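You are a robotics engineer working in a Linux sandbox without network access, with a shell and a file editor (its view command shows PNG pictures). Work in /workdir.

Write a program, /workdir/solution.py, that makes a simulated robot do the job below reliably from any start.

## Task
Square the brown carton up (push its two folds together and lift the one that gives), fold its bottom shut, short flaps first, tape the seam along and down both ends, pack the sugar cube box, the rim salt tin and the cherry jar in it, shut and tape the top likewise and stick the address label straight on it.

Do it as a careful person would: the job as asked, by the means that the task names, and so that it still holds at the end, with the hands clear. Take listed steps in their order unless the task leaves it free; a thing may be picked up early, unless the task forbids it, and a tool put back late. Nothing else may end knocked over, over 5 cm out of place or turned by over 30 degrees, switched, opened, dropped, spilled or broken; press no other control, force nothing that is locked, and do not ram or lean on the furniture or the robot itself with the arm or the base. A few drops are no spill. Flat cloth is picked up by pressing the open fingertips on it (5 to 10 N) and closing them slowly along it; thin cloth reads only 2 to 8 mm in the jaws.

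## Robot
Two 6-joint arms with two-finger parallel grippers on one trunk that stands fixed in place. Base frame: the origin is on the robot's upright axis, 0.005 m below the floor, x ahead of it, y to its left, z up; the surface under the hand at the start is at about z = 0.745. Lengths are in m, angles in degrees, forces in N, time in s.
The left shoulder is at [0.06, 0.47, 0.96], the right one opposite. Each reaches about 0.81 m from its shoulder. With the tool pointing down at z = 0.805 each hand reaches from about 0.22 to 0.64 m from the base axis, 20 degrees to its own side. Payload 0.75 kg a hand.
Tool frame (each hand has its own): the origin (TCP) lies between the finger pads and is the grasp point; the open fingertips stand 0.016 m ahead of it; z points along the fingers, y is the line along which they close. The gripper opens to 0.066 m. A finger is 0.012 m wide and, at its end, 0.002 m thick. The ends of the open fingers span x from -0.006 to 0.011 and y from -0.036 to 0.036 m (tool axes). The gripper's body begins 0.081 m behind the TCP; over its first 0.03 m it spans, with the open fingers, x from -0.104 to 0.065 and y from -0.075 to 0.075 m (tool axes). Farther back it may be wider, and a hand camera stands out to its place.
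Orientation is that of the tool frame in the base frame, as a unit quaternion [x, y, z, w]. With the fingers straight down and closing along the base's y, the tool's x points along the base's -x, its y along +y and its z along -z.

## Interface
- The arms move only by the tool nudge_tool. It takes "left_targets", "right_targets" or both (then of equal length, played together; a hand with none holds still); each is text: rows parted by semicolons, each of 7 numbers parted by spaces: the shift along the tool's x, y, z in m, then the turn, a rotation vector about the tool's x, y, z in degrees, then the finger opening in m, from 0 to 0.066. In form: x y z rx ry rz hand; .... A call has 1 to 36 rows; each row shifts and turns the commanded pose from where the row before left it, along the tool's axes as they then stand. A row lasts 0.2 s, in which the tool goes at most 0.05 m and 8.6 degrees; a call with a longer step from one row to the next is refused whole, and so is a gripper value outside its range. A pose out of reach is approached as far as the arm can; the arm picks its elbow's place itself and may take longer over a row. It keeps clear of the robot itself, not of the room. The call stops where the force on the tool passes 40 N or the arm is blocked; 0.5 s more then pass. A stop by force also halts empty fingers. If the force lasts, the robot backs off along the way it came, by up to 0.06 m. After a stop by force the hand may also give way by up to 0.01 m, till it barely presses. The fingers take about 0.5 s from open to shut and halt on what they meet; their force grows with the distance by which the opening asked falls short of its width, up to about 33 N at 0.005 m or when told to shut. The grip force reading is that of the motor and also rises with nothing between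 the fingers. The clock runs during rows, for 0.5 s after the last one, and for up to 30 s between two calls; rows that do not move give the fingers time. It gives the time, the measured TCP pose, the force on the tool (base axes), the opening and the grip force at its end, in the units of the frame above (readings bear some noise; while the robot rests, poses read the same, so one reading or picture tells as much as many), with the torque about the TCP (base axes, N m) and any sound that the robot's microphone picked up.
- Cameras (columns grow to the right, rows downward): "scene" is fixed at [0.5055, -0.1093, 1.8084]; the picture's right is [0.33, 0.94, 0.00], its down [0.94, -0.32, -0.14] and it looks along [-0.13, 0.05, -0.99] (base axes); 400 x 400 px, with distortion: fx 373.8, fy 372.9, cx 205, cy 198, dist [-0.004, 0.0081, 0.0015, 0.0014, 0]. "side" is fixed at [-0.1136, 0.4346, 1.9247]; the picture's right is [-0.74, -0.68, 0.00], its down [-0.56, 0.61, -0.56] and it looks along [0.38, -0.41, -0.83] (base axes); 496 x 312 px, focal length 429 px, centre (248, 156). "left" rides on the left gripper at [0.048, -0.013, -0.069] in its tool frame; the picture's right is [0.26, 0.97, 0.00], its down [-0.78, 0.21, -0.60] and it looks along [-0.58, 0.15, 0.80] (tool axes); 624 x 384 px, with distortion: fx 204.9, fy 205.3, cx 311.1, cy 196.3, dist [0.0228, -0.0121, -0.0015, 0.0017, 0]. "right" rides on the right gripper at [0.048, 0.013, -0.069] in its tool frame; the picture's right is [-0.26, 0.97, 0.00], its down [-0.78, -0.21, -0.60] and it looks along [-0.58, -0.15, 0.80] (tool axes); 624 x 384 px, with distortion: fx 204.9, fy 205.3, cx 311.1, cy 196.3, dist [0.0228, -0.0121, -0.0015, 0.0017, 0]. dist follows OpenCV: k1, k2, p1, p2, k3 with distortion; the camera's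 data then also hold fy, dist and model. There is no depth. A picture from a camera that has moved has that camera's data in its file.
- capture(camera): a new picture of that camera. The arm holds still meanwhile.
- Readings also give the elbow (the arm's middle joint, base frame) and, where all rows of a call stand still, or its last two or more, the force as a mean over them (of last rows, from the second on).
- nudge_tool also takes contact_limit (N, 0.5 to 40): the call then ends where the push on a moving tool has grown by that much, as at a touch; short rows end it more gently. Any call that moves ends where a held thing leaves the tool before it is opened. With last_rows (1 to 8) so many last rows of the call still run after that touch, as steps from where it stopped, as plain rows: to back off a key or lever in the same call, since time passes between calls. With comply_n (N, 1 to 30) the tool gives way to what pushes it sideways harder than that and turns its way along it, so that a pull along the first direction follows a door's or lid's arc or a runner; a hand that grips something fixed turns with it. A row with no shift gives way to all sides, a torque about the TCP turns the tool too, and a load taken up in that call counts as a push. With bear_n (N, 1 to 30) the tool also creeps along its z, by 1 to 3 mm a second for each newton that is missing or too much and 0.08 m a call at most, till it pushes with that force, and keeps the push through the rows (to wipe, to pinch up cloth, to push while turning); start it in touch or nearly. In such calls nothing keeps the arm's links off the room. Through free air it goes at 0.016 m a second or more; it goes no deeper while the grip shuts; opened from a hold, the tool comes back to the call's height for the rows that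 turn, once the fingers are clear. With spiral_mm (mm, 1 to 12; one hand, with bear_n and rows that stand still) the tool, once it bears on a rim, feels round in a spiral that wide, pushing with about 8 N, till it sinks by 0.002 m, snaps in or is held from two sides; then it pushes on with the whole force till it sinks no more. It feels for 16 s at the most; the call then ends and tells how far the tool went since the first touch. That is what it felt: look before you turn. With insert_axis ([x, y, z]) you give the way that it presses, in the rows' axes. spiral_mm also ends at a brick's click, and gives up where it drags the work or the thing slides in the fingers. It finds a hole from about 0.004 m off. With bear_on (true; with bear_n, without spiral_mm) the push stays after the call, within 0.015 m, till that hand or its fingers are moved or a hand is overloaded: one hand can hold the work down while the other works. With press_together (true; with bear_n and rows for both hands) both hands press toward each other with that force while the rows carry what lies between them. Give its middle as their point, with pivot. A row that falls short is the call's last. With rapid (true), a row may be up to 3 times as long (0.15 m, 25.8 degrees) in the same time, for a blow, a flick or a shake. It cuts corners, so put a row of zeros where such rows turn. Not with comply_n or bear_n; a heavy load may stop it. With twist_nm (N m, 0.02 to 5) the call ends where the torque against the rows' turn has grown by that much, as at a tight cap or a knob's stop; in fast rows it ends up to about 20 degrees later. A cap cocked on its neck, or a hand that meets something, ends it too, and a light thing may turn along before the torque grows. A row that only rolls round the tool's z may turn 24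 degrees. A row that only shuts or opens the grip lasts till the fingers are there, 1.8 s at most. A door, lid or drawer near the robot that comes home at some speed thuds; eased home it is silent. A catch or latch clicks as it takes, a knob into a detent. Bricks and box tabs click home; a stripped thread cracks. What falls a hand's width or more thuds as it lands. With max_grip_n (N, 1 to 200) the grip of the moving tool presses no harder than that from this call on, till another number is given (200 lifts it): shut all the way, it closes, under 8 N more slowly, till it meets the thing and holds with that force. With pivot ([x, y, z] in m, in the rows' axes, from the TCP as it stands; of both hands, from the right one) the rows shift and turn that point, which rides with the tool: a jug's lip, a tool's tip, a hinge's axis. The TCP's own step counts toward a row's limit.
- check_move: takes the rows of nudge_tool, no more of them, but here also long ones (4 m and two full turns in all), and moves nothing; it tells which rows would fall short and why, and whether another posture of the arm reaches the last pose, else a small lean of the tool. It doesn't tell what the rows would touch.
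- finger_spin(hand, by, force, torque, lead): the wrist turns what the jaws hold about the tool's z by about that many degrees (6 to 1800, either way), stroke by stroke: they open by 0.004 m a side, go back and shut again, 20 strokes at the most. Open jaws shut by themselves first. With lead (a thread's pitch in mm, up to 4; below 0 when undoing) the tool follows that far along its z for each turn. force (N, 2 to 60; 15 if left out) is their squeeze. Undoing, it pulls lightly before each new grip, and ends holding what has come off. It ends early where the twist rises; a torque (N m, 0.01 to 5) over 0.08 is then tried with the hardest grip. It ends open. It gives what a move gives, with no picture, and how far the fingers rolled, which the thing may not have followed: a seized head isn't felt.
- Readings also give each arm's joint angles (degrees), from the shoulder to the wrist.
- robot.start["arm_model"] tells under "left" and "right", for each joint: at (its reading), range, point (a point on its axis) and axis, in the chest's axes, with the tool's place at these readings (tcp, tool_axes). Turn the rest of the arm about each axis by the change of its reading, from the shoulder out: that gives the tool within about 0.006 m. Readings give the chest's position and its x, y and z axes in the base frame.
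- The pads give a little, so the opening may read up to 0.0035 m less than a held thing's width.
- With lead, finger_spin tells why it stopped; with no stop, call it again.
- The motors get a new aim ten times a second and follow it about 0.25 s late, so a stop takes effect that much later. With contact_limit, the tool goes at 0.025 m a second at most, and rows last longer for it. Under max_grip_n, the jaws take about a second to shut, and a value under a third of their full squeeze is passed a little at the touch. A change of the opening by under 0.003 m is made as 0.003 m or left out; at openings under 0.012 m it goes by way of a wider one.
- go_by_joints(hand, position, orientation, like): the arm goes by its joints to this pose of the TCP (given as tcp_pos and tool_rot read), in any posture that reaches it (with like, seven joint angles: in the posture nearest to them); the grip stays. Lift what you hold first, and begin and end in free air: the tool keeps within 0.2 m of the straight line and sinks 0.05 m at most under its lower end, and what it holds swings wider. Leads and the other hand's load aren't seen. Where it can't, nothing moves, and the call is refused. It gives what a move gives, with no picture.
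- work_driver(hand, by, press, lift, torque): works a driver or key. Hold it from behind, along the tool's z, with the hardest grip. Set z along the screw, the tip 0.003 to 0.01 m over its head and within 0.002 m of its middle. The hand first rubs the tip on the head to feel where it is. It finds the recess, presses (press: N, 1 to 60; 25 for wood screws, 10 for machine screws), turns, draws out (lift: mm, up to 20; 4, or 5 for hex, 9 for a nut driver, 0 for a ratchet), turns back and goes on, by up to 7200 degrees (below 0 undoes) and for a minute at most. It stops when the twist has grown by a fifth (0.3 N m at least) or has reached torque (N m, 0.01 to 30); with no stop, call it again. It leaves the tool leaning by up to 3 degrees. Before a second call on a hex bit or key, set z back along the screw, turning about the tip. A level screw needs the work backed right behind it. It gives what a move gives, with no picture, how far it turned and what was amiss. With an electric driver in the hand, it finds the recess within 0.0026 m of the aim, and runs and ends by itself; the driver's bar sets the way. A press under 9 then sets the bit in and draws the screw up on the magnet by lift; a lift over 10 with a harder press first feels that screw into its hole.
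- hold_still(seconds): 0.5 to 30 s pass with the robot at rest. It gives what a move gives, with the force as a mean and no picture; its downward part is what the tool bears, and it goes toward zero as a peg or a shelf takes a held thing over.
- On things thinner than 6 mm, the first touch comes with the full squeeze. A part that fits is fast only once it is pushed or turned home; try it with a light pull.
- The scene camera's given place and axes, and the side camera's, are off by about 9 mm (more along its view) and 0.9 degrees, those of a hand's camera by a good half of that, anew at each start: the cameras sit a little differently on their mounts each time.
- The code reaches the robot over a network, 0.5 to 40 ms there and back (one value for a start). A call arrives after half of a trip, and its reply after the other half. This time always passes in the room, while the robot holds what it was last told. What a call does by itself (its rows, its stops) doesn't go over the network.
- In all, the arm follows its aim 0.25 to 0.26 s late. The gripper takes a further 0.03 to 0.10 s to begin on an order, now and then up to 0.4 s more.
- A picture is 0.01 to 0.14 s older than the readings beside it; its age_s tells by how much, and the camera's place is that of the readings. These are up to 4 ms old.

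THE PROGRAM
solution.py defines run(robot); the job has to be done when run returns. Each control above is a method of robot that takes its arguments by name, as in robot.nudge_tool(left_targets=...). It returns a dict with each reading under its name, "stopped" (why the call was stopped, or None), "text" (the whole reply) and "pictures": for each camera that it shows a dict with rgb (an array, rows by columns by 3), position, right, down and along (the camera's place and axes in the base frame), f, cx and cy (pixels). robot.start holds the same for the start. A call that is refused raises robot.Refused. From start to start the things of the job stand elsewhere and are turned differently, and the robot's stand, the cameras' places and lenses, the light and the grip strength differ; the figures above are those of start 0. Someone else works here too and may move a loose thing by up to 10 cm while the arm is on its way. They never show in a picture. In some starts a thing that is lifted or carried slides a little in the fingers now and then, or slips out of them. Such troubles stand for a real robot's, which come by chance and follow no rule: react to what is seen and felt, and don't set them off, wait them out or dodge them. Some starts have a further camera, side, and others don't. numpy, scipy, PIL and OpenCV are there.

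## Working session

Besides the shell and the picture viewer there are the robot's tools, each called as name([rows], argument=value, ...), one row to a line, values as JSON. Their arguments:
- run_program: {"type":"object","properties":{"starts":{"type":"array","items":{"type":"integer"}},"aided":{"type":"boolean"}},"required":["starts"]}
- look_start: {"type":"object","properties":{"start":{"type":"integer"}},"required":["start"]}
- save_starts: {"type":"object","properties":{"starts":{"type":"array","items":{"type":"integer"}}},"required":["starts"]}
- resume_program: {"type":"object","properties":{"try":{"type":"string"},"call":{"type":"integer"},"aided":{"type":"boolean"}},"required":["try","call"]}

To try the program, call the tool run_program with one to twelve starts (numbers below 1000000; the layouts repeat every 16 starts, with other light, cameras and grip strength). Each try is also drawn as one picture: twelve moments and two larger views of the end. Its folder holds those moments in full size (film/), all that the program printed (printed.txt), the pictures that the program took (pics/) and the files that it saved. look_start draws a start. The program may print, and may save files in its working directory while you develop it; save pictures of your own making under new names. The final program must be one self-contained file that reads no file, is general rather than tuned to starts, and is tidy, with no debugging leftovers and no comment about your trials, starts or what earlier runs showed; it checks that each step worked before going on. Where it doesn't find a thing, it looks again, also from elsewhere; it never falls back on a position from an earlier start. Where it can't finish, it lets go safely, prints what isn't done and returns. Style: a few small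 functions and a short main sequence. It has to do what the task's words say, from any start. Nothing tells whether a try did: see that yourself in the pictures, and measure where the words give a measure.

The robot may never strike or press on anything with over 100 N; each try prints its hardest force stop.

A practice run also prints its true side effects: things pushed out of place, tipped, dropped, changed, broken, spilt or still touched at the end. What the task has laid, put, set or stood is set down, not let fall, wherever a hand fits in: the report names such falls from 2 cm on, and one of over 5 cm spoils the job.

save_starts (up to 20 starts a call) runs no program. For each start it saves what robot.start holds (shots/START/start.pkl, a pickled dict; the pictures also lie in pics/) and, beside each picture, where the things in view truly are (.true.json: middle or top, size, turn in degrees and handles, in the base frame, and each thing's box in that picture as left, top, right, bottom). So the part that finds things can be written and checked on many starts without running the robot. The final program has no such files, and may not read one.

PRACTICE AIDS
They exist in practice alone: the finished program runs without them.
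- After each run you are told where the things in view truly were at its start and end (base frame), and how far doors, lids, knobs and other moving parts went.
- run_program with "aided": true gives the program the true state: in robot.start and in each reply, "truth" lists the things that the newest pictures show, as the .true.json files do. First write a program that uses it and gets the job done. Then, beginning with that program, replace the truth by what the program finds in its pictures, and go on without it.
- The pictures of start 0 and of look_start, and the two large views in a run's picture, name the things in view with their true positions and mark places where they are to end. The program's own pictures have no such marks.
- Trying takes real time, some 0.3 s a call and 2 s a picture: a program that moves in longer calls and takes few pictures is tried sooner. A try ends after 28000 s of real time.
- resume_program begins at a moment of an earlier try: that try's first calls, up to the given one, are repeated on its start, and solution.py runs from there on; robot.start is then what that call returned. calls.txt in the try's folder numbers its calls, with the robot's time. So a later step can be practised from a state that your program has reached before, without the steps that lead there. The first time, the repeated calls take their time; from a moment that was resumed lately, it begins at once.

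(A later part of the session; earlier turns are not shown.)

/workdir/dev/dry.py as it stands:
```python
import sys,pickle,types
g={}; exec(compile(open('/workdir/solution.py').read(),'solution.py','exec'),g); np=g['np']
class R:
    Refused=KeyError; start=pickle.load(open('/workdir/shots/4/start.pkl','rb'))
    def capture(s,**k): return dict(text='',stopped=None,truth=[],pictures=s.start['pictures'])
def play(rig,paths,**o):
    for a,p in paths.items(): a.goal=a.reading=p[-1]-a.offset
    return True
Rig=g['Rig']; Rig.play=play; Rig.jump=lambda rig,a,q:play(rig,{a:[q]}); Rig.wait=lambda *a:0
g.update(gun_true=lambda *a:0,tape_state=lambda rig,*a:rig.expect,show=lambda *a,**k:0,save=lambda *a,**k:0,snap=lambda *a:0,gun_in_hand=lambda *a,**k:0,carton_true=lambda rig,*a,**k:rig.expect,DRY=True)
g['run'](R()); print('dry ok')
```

View /workdir/tmp/m.png

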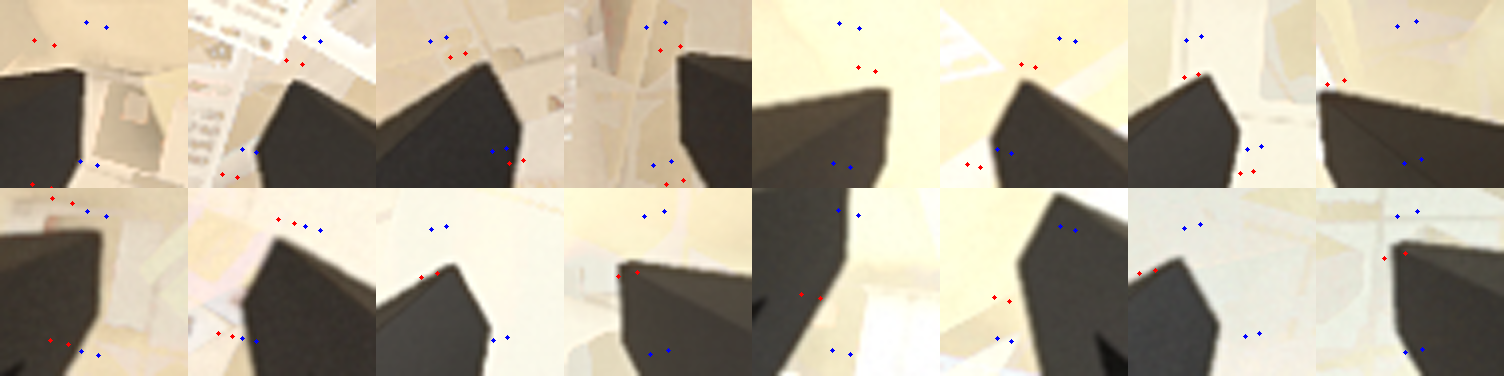

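```bash
cd /workdir && ls && ls src dev tmp && wc -l src/* dev/hooks.py dev/cart.py dev/gunlib.py && cat b.sh last.sh
```

```text
b.sh
crop.py
dev
last.sh
montage.py
pics
runs
shots
solution.py
src
stack.py
start0
tmp
dev:
an1.py
an2.py
an3.py
an4.py
an5.py
an6.py
cart.py
design.py
dry.py
e1.py
e10.py
e11.py
e12.py
e13.py
e14.py
e15.py
e16.py
e17.py
e18.py
e19.py
e2.py
e20.py
e21.py
e22.py
e23.py
e24.py
e25.py
e26.py
e27.py
e28.py
e29.py
e3.py
e30.py
e31.py
e32.py
e33.py
e4.py
e5.py
e6.py
e7.py
e8.py
e9.py
gunlib.py
hooks.py
kin.py
lay.pkl
lib.py
lib0.py
off.py
top.py
vis0.py

src:
10_core.py
20_view.py
25_eyes.py

tmp:
c.py
cal4.pkl
cal5.pkl
cal6.pkl
cal9.pkl
calm.pkl
d.py
f.py
f0.py
lay.py
m.png
m2.png
t.py
  333 src/10_core.py
  155 src/20_view.py
   40 src/25_eyes.py
   63 dev/hooks.py
   27 dev/cart.py
   96 dev/gunlib.py
  714 total
cd /workdir; cat src/*.py dev/hooks.py dev/cart.py dev/gunlib.py dev/$1.py > solution.py; [ -z "$2" ] && python3 dev/dry.py 2>&1 | grep -v "~~\|\^\^" | tail -n ${N:-4} | cut -c1-200; true
cd /workdir; D=${D:-$(ls -dt runs/* | head -1)}; echo $D; cat $D/log.txt 2>/dev/null | sed 's/dq \[[^]]*\]//; s/res 0..//; s/ [BFLR][TB]=-*[01]\b//g; s/  */ /g' | cut -c1-${W:-170}
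```

```bash
cd /workdir && cat src/10_core.py
```

```text
"""Erects a flat carton, tapes its bottom, packs three goods, tapes its top and labels it."""
import itertools

import cv2
import numpy as np
from numpy.lib.stride_tricks import sliding_window_view
from scipy.optimize import least_squares
from scipy.spatial.transform import Rotation

X, Y, Z = np.eye(3)
OPEN = 0.066
CLEAR = 1.16


class Failed(Exception):
    """A step did not work and cannot be mended."""


# ---------------------------------------------------------------- geometry

def unit(v):
    return np.asarray(v, float) / np.linalg.norm(v)


def shift(x=0.0, y=0.0, z=0.0):
    pose = np.eye(4)
    pose[:3, 3] = x, y, z
    return pose


def turn(axis, degrees, about=(0.0, 0.0, 0.0)):
    pose = np.eye(4)
    pose[:3, :3] = cv2.Rodrigues(unit(axis) * np.radians(degrees))[0]
    pose[:3, 3] = about - pose[:3, :3] @ about
    return pose


def twist(six):
    """The pose given by a shift and a rotation vector."""
    pose = shift(*six[:3])
    pose[:3, :3] = cv2.Rodrigues(np.array(six[3:], float))[0]
    return pose


def place(x, y, z, yaw):
    return shift(x, y, z) @ turn(Z, yaw)


def inverse(pose):
    return np.linalg.inv(pose)


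def apply(pose, points):
    return np.asarray(points, float) @ pose[:3, :3].T + pose[:3, 3]


def rotvec(pose):
    return Rotation.from_matrix(pose[:3, :3]).as_rotvec()


def yaw_of(pose):
    return np.degrees(np.arctan2(pose[1, 0], pose[0, 0]))


def wrap(degrees, period=360.0):
    return (degrees + period / 2) % period - period / 2


def heading(yaw, dip=0.0):
    """Unit vector with this bearing that points so many degrees below level."""
    yaw, dip = np.radians([yaw, dip])
    return np.array([np.cos(yaw) * np.cos(dip), np.sin(yaw) * np.cos(dip), -np.sin(dip)])


def tool(point, yaw, dip, roll=0.0):
    """Tool pose whose fingers point along heading(yaw, dip); at roll 0 they close level."""
    return shift(*point) @ turn(Z, yaw) @ turn(Y, 90 + dip) @ turn(Z, roll)


def tips(point, yaw, dip, roll=0.0):
    """As tool, but the point is where the fingertips end."""
    return tool(point, yaw, dip, roll) @ shift(-0.0025, 0, -0.016)


def between(a, b, share):
    pose = a @ twist(np.r_[0, 0, 0, rotvec(inverse(a) @ b) * share])
    pose[:3, 3] = a[:3, 3] + share * (b[:3, 3] - a[:3, 3])
    return pose


def apart(a, b):
    """Distance and angle between two poses."""
    step = inverse(a) @ b
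    return np.linalg.norm(step[:3, 3]), np.degrees(np.linalg.norm(rotvec(step)))


def divide(starts, routes, step, degrees):
    """Cuts routes of equal length into the same number of short straight steps."""
    fine = [[] for _ in routes]
    for goals in zip(*routes):
        count = 1 + int(max(max(np.divide(apart(a, b), (step, degrees))) for a, b in zip(starts, goals)))
        for poses, a, b in zip(fine, starts, goals):
            poses += [between(a, b, (i + 1) / count) for i in range(count)]
        starts = goals
    return fine


# ---------------------------------------------------------------- arms

UPPER_ARM, FOREARM, HAND = np.array([0.05955, 0.0, 0.3]), 0.3, 0.1997
JOINT_LOW = np.radians([-170, -98, 12, -171, -101, -171])
JOINT_HIGH = np.radians([170, 69.5, 170, 171, 122, 171])
FRICTION = np.radians([0.17, 1.12, 0.55, 0.2, 0.25, 0.2])
SAG = np.radians([0, 0.2, 0.125, 0.8, 0.45, 0])
STIFFNESS = np.array([160.0, 230.0, 400.0, 72.0, 110.0, 20.0])


def spin(axis, angle):
    c, s = np.cos(angle), np.sin(angle)
    return np.array([[[1, 0, 0], [0, c, -s], [0, s, c]],
                     [[c, 0, s], [0, 1, 0], [-s, 0, c]],
                     [[c, -s, 0], [s, c, 0], [0, 0, 1]]][axis])


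class Arm:
    """Kinematics and servo model of one arm. Joint angles are true ones: reading plus offset."""

    def __init__(self, side, start):
        self.side = side
        self.signs = np.array([-1, 1, 1, -1, 1, -1]) if side == "left" else np.ones(6)
        self.shoulder = np.add(start["chest position"], start["arm_model"][side]["point"][1])
        self.offset = np.zeros(6)
        self.mount = np.zeros(6)
        self.trim = np.zeros(6)
        self.load = (0.0, np.zeros(3))
        self.push = np.zeros(3)
        self.grip = OPEN
        self.read(start)
        self.restart()

    def read(self, reply):
        self.reading = np.radians(np.delete(reply[self.side + "_joint angles"], 2)) * self.signs
        self.width = reply[self.side + "_grip_width"]
        self.force = np.array(reply[self.side + "_wrist_force"])

    def restart(self):
        self.sent, self.goal, self.drift = self.fk(self.reading), self.reading.copy(), np.zeros(6)

    @property
    def q(self):
        return self.goal + self.offset

    @property
    def aim(self):
        return self.fk(self.q)

    @property
    def pose(self):
        return self.fk(self.reading + self.offset)

    def chain(self, q):
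        """Tool pose, a point on each joint's axis, and the axes."""
        waist = spin(2, q[0])
        elbow = self.shoulder + waist @ spin(1, q[1]) @ UPPER_ARM
        fore = waist @ spin(1, q[1] + q[2] - np.pi / 2)
        wrist = elbow + FOREARM * fore[:, 0]
        hand = fore @ spin(0, q[3]) @ spin(1, q[4])
        pose = shift(*(wrist + HAND * hand[:, 0]))
        pose[:3, :3] = hand @ spin(0, q[5]) @ spin(1, np.pi / 2)
        points = np.array([self.shoulder, self.shoulder, elbow, wrist, wrist, wrist])
        return pose, points, np.array([Z, waist[:, 1], waist[:, 1], fore[:, 0], hand[:, 1], hand[:, 0]])

    def fk(self, q):
        return self.chain(q)[0]

    def postures(self, pose):
        """The joint angles that give a pose, with the wrist bent either way."""
        wrist = pose[:3, 3] - HAND * pose[:3, 2] - self.shoulder
        out, span, upper = np.hypot(*wrist[:2]), np.linalg.norm(wrist), np.linalg.norm(UPPER_ARM)
        if not 0.1 < span < upper + FOREARM:
            return []
        lean = np.arctan2(out, wrist[2]) - np.arccos((upper ** 2 + span ** 2 - FOREARM ** 2) / (2 * upper * span))
        a, b = np.arctan2(wrist[1], wrist[0]), lean - np.arctan2(UPPER_ARM[0], UPPER_ARM[2])
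        c = np.arctan2(out - upper * np.sin(lean), wrist[2] - upper * np.cos(lean)) - b
        m = (spin(2, a) @ spin(1, b + c - np.pi / 2)).T @ pose[:3, :3] @ spin(1, -np.pi / 2)
        both = np.array([[a, b, c, np.arctan2(s * m[1, 0], -s * m[2, 0]), s * np.arccos(np.clip(m[0, 0], -1, 1)),
                          np.arctan2(s * m[0, 1], s * m[0, 2])] for s in (1, -1)])
        return [q for q in both if np.all((q - self.offset > JOINT_LOW) & (q - self.offset < JOINT_HIGH))]

    def ik(self, pose, near=None):
        """The posture for a pose that continues from `near`; None if there is none."""
        near = self.q if near is None else near
        return next((q for q in self.postures(pose) if abs(q[3] - near[3]) < np.pi / 2 and abs(q[5] - near[5]) < 2), None)

    def follows(self, q, route):
        """Whether the arm can go along the whole route from posture q."""
        for pose in divide([self.fk(q)], [route], 0.03, 7)[0]:
            q = self.ik(pose, q)
            if q is None:
                return False
        return True

    def entry(self, route):
        """The nearest posture from which the whole route can be followed; None if there is none."""
        near = sorted(self.postures(route[0]), key=lambda q: np.abs(q - self.q).sum())
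        return next((q for q in near if self.follows(q, route)), None)

    def climb(self, q, height):
        """Postures that take the hand from q straight up to a height, with the wrist held stiff."""
        path = [q]
        for _ in range(25):
            pose, points, axes = self.chain(path[-1])
            rise = min(height - min(pose[2, 3], points[3, 2]), 0.035)
            if rise < 0.005:
                break
            rates = np.cross(axes[:3], pose[:3, 3] - points[:3])
            change = np.linalg.solve(rates @ rates.T + 0.001 * np.eye(3), rates @ Z * rise)
            path.append(np.clip(path[-1] + np.r_[change, 0, 0, 0], JOINT_LOW + self.offset, JOINT_HIGH + self.offset))
        return path

    def order(self, q):
        """The pose to command so that the joints come to rest at q despite friction and weight."""
        pose, points, axes = self.chain(q)
        elbow, wrist = points[2], points[3]
        links = [(0.79, 0.25 * self.shoulder + 0.75 * elbow, 2), (0.73, 0.38 * elbow + 0.62 * wrist, 3),
                 (0.67, apply(pose, [-0.01, 0, -0.114]), 6)]

        def torque(mass, centre, joints=6):
            return 9.81 * mass * np.sum(np.cross(points - centre, Z) * axes, 1) * (np.arange(6) < joints)

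        self.drift = np.clip(self.drift + (q - self.q) / np.radians(0.1), -1, 1)
        self.goal = q - self.offset
        strain = torque(self.load[0], apply(pose, self.load[1])) - np.cross(axes, pose[:3, 3] - points) @ self.push
        sag = SAG * sum(torque(*link) for link in links) + strain / STIFFNESS
        return self.fk(np.minimum(self.goal + self.drift * FRICTION - sag + self.trim, JOINT_HIGH + 0.007))

    def rows(self, order, count):
        """Rows of nudge_tool that take the commanded pose to `order`."""
        start, rows = self.sent, []
        for i in range(count):
            step = inverse(self.sent) @ between(start, order, (i + 1) / count)
            rows.append(" ".join("%.6f" % v for v in (*step[:3, 3], *np.degrees(rotvec(step)), self.grip)))
            self.sent = self.sent @ step
        return rows


class Rig:
    """Both arms, moved in true base coordinates."""

    def __init__(self, robot):
        self.robot = robot
        self.left, self.right = Arm("left", robot.start), Arm("right", robot.start)
        self.reply = robot.start

    def note(self, reply):
        self.reply = reply
        self.left.read(reply)
        self.right.read(reply)

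    def wait(self, seconds=0.5):
        self.note(self.robot.hold_still(seconds=seconds))

    def play(self, paths, **options):
        """Runs joint paths together. False if the robot cut them short."""
        rows = {arm: [] for arm in paths}
        for i in range(max(map(len, paths.values()))):
            orders = {arm: arm.order(path[min(i, len(path) - 1)]) for arm, path in paths.items()}
            count = 1 + int(max(max(np.divide(apart(arm.sent, orders[arm]), (0.049, 8.5))) for arm in paths))
            for arm in paths:
                rows[arm] += arm.rows(orders[arm], count)
        for i in range(0, max(map(len, rows.values())), 36):
            targets = {arm.side + "_targets": ";".join(rows[arm][i:i + 36]) for arm in paths}
            self.note(self.robot.nudge_tool(**targets, **options))
            if self.reply["stopped"] or "out of reach" in self.reply["text"]:
                for arm in paths:
                    self.resync(arm)
                return False
        return True

    def jump(self, arm, q):
        """Lets the robot find its own way to a posture. False if it finds none."""
        before = arm.goal, arm.drift
        pose = arm.order(q)
        try:
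            self.note(self.robot.go_by_joints(hand=arm.side, position=pose[:3, 3].tolist(),
                                              orientation=Rotation.from_matrix(pose[:3, :3]).as_quat().tolist(),
                                              like=np.insert(np.degrees(arm.goal) * arm.signs, 2, 0).tolist()))
        except self.robot.Refused:
            arm.goal, arm.drift = before
            return False
        arm.sent = pose
        return True

    def resync(self, arm):
        """Makes the commanded pose known again after a call was cut short."""
        arm.restart()
        self.jump(arm, arm.q)

    def move(self, routes, step=0.03, degrees=7.0, **options):
        """Takes each tool along straight lines through its list of poses."""
        paths = {arm: [arm.q] for arm in routes}
        for arm, poses in zip(routes, divide([arm.aim for arm in routes], list(routes.values()), step, degrees)):
            for pose in poses:
                paths[arm].append(arm.ik(pose, paths[arm][-1]))
                if paths[arm][-1] is None:
                    raise Failed("the %s arm does not reach" % arm.side)
        return self.play({arm: path[1:] + path[-1:] for arm, path in paths.items()}, **options)

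    def swing(self, goals, degrees=6.0):
        """Takes each arm to its joint angles by turning all joints evenly."""
        count = 1 + int(max(np.abs(q - arm.q).max() for arm, q in goals.items()) / np.radians(degrees))
        return self.play({arm: [*np.linspace(arm.q, q, count + 1)[1:], q] for arm, q in goals.items()})

    def rise(self, *arms, height=CLEAR):
        self.play({arm: arm.climb(arm.q, height) for arm in arms})

    def enter(self, routes, height=CLEAR):
        """Brings each hand from above to the first pose of its route, in a posture that suits all of it."""
        goals = {arm: arm.entry(route) for arm, route in routes.items()}
        for arm, q in goals.items():
            if q is None:
                raise Failed("the %s arm does not reach" % arm.side)
        self.rise(*routes, height=height)
        descents = {arm: arm.climb(q, height)[::-1] for arm, q in goals.items()}
        for arm, path in descents.items():
            if path[0][4] * arm.q[4] > 0.05 or not self.jump(arm, path[0]):
                self.swing({arm: path[0]})
        self.play(descents)

    def jaws(self, widths, force=200):
        for arm, width in widths.items():
            arm.grip = width
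        return self.play({arm: [arm.q] * 3 for arm in widths}, max_grip_n=force)
```

```bash
cd /workdir && cat src/20_view.py src/25_eyes.py
```

```text
# ---------------------------------------------------------------- cameras

class View:
    """One picture with its lens and its place. A hand camera's place follows its arm's calibration."""

    def __init__(self, data, arm=None):
        self.arm = arm
        self.tone = np.log(cv2.GaussianBlur(data["rgb"].astype(np.float32), (0, 0), 0.8) + 6)
        self.focal = np.array([data["f"], data.get("fy", data["f"])])
        self.centre = np.array([data["cx"], data["cy"]]) - 0.5
        self.dist = np.array(data.get("dist", np.zeros(5)), float)
        self.given = shift(*data["position"])
        axes = np.column_stack([data["right"], data["down"], data["along"]])
        self.given[:3, :3] = Rotation.from_matrix(axes).as_matrix()
        self.pose = self.given
        if arm:
            self.reading = arm.reading
            self.on_tool = inverse(arm.fk(arm.reading)) @ self.given

    def calibrate(self, errors):
        """Places the camera by the errors of its mount (six numbers) and of its arm's joints (six more)."""
        seat = self.arm.fk(self.reading + errors[6:]) @ self.on_tool if self.arm else self.given
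        self.pose = seat @ twist(errors[:6])

    def learn_card(self, tone):
        """Maps how much each pixel looks like card of this tone; what looks like the robot stays unknown."""
        relative = self.tone - tone
        self.card = np.clip(1 + (relative[..., 0] - relative[..., 2]) / 0.36, -0.1, 1.1)
        dark = ((relative[..., 0] < -0.55) & (self.card < 0.45)).astype(np.uint8)
        self.card[cv2.dilate(cv2.erode(dark, np.ones((5, 5))), np.ones((9, 9))) > 0] = np.nan

    def project(self, points):
        x, y, z = np.moveaxis((points - self.pose[:3, 3]) @ self.pose[:3, :3], -1, 0)
        x, y = np.where(z > 0.01, (x, y), 9) / np.maximum(z, 0.01)
        k1, k2, p1, p2, k3 = self.dist
        r = np.minimum(x * x + y * y, 4)
        gain = 1 + r * (k1 + r * (k2 + r * k3)) + 2 * np.clip(p1 * y + p2 * x, -0.1, 0.1)
        return np.stack([x * gain + p2 * r, y * gain + p1 * r], -1) * self.focal + self.centre


def sample(image, pixels):
    """The image's values at any array of pixels; not a number outside it."""
    flat = np.clip(pixels, -9, 9999).astype(np.float32).reshape(-1, pixels.shape[-2], 2)
    values = cv2.remap(image, flat, None, cv2.INTER_LINEAR, borderValue=(np.nan,) * 4)
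    return values.reshape(pixels.shape[:-1] + image.shape[2:])


def outline(view, corners):
    """Points along the silhouette of a convex body, as mixes of its corners, with their outward normals."""
    pixels = view.project(corners)
    rays = corners - view.pose[:3, 3]
    ahead = unit(np.sum(rays / np.linalg.norm(rays, axis=1)[:, None], 0))
    across = np.linalg.svd([ahead])[2][1:]
    ring = cv2.convexHull((rays @ across.T / np.maximum(rays @ ahead, 1e-3)[:, None]).astype(np.float32), returnPoints=False)[:, 0]
    single, mixes, steps = np.eye(len(corners)), [], []
    for a, b in zip(ring, np.roll(ring, 1)):
        for share in np.linspace(0.05, 0.95, int(np.linalg.norm(corners[a] - corners[b]) / 0.012)):
            mixes.append(single[a] + share * (single[b] - single[a]))
            steps.append(0.001 * unit(corners[b] - corners[a]))
    points = np.array(mixes) @ corners
    pixels = view.project(points)
    normals = (view.project(points + steps) - pixels)[:, ::-1] * (1, -1)
    outward = pixels - view.project(0.99 * points + 0.01 * corners.mean(0))
    normals *= (np.sign(np.sum(normals * outward, 1)) / (np.linalg.norm(normals, axis=1) + 1e-9))[:, None]
    return np.array(mixes), pixels, normals


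def card_edges(view, corners, reach):
    """Where the card ends in a picture, within `reach` pixels of the body's expected silhouette."""
    mixes, pixels, normals = outline(view, corners)
    steps = np.arange(-reach - 3, reach + 3.1, 0.5)
    profiles = sample(view.card, pixels[:, None] + normals[:, None] * steps[:, None])
    falls = np.nan_to_num(sliding_window_view(profiles, 13, axis=1) @ np.sign(np.arange(6, -7, -1)) / 6)
    best = np.argmax(falls - 0.15 * np.abs(steps[6:-6]) / max(reach, 10), 1)
    seen = falls.max(1) > 0.5
    return mixes[seen], (pixels + normals * steps[6:-6][best, None])[seen], normals[seen]


def fit_edges(views, body, spread, reaches):
    """Fits the numbers that `body` turns into corners to the card's edges. Gives them, and the hits per view."""
    guess = np.zeros(len(spread))
    for reach in reaches:
        found = [card_edges(view, body(guess * spread), reach) for view in views]

        def misses(trial):
            corners = body(trial * spread)
            return [np.sum((view.project(mixes @ corners) - pixels) * normals, 1)
                    for view, (mixes, pixels, normals) in zip(views, found)]

        def costs(trial):
            miss = np.hstack(misses(trial)) / max(0.7, reach / 6)
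            return np.r_[np.sign(miss) * np.sqrt(np.log1p(miss ** 2)), trial]

        guess = least_squares(costs, guess, max_nfev=8).x
    return guess * spread, [np.sum(np.abs(miss) < 1.5) for miss in misses(guess)]


# ---------------------------------------------------------------- finding things by their looks

WARM, RED, GREEN, YELLOW, BRIGHT = np.array([[1, 0, -1], [1, -1, 0], [-1, 1, 0], [0, 1, -1], [0, 1, 0]], np.float32)


def ring(radius, z, x=0.0, y=0.0, count=16):
    angles = np.arange(count) * 2 * np.pi / count
    return np.c_[x + radius * np.cos(angles), y + radius * np.sin(angles), np.full(count, z)]


def frame(x0, x1, y0, y1, z, grow=0.0, count=5):
    """Points along the sides of a level rectangle, moved outward by `grow`."""
    xs, ys = np.linspace(x0, x1, count + 2)[1:-1], np.linspace(y0, y1, count + 2)[1:-1]
    return np.array([(x, y, z) for x in xs for y in (y0 - grow, y1 + grow)] + [(x, y, z) for y in ys for x in (x0 - grow, x1 + grow)])


def likeness(views, marks, spots, floor):
    """How well the best views show a thing at each spot (x, y, yaw), from 0 to 1.

    A mark is two rows of points on the thing, the colour in which the first should exceed the second
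    (None: any), and by how much."""
    cos, sin = np.cos(np.radians(spots[:, 2:])), np.sin(np.radians(spots[:, 2:]))
    scores = np.ones((len(views), len(spots)))
    for score, view in zip(scores, views):
        for inner, outer, colour, contrast in marks:
            alive = np.flatnonzero(score > 0.004)
            x, y, z = np.r_[inner, outer].T
            for i in np.array_split(alive, 1 + len(alive) // 2000) if len(alive) else []:
                points = [spots[i, :1] + cos[i] * x - sin[i] * y, spots[i, 1:2] + sin[i] * x + cos[i] * y, floor + z + 0 * cos[i]]
                tones = sample(view.tone, view.project(np.stack(points, -1)))
                step = np.nan_to_num(tones[:, :len(inner)] - tones[:, len(inner):])
                step = np.abs(step).max(-1) if colour is None else step @ colour
                score[i] *= np.clip(1.25 * step / contrast - 0.25, 0, 1).mean(1)
    return np.sort(np.where(scores > 0.004, scores, 0) ** (1 / len(marks)), 0)[-3:].mean(0)


def grid(*axes):
    return np.stack(np.meshgrid(*axes, indexing="ij"), -1).reshape(-1, len(axes))


def search(views, marks, floor, xs, ys, yaws):
    """The pose at which a thing shows best in a region, and its likeness there. The first two marks guide the search."""
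    spots = grid(xs, ys, yaws)
    rough = likeness(views, marks[:2], spots, floor)
    pitch = np.array([axis[1] - axis[0] if len(axis) > 1 else 0 for axis in (xs, ys, yaws)])
    around = np.unique(grid(*[np.linspace(-1, 1, 5)] * 3) * pitch, axis=0)
    found = []
    for _ in range(5):
        spot = spots[np.argmax(rough)]
        rough[np.all(np.abs(spots - spot) <= 2.1 * pitch, 1)] = 0
        for scale in (1.5, 1, 0.5, 0.25, 0.12):
            scores = likeness(views, marks, spot + scale * around, floor)
            spot = spot + scale * around[scores >= 0.995 * scores.max()].mean(0)
        found.append((scores.max(), *spot))
    score, x, y, yaw = max(found)
    return place(x, y, floor, yaw), score


# ---------------------------------------------------------------- the survey

SURVEY = [((0.37, 0.12, 1.1, -90, 90, -60), (0.42, -0.34, 1.11, -40, 50, 30)),
          ((0.3, 0.06, 1.03, -30, 80, -30), (0.43, -0.46, 1.0, 0, 100, 90)),
          ((0.26, 0.21, 1.02, -50, 90, -60), (0.28, -0.28, 0.99, 20, 90, 30)),
          ((0.27, 0.08, 1.03, -30, 30, 90), (0.31, -0.31, 1.0, 0, 60, -30)),
          ((0.39, 0.23, 1.09, -40, 100, 60), (0.41, -0.37, 0.99, -10, 30, -90)),
          ((0.26, 0.07, 0.96, -70, 80, 90), (0.44, -0.33, 1.06, 50, 100, -60)),
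          ((0.43, 0.02, 0.97, -70, 50, 60), (0.28, -0.44, 1.0, 90, 30, 90)),
          ((0.38, 0.23, 0.98, -70, 50, -30), (0.26, -0.53, 1.06, 20, 50, 0))]
FLAT = np.array([(x, y, z) for x in (-0.142, 0.142) for y, z in
                 ((0.12, 0), (0.12, 0.007), (-0.05, 0.013), (-0.29, 0.013), (-0.29, 0.006), (-0.12, 0))])
FLAT_MARKS = [(frame(-0.142, 0.142, -0.29, 0.12, 0, -g), frame(-0.142, 0.142, -0.29, 0.12, 0, g), WARM, 0.28) for g in (0.045, 0.02)]


def calibrate(views):
    """Finds the flat carton and, from its outline, the errors of all cameras and joints."""
    rough, score = search(views, FLAT_MARKS, 0.74, np.arange(0.18, 0.6, 0.02), np.arange(-0.36, 0.04, 0.02), np.arange(-40, 41, 8))
    cameras = list(dict.fromkeys(view.arm for view in views))
    inside = apply(rough, grid(np.linspace(-0.11, 0.11, 12), np.linspace(-0.25, 0.08, 16), [0]))
    cards = {}
    for camera in cameras:
        tones = np.vstack([sample(view.tone, view.project(inside)) for view in views if view.arm is camera])
        cards[camera] = np.median(tones[tones @ WARM > 0.38], 0)
    for view in views:
        view.learn_card(cards[view.arm])
    on_arm = np.r_[[0.003] * 3, [0.008] * 3, 0.02, 0.012, 0.012, 0.06, 0.03, 0.03]
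    fixed = np.r_[0.006, 0.006, 0.012, [0.015] * 3, [0] * 6]

    def body(numbers):
        for view in views:
            view.calibrate(numbers[4:].reshape(-1, 12)[cameras.index(view.arm)])
        return apply(rough @ place(*numbers[:4]), FLAT)

    spread = np.hstack([(0.1, 0.1, 0.008, 20)] + [on_arm if camera else fixed for camera in cameras])
    numbers, hits = fit_edges(views, body, spread, (36, 24, 14, 8, 5, 4))
    body(numbers)
    return rough @ place(*numbers[:4]), dict(zip(cameras, numbers[4:].reshape(-1, 12))), cards, hits, rough, score
```

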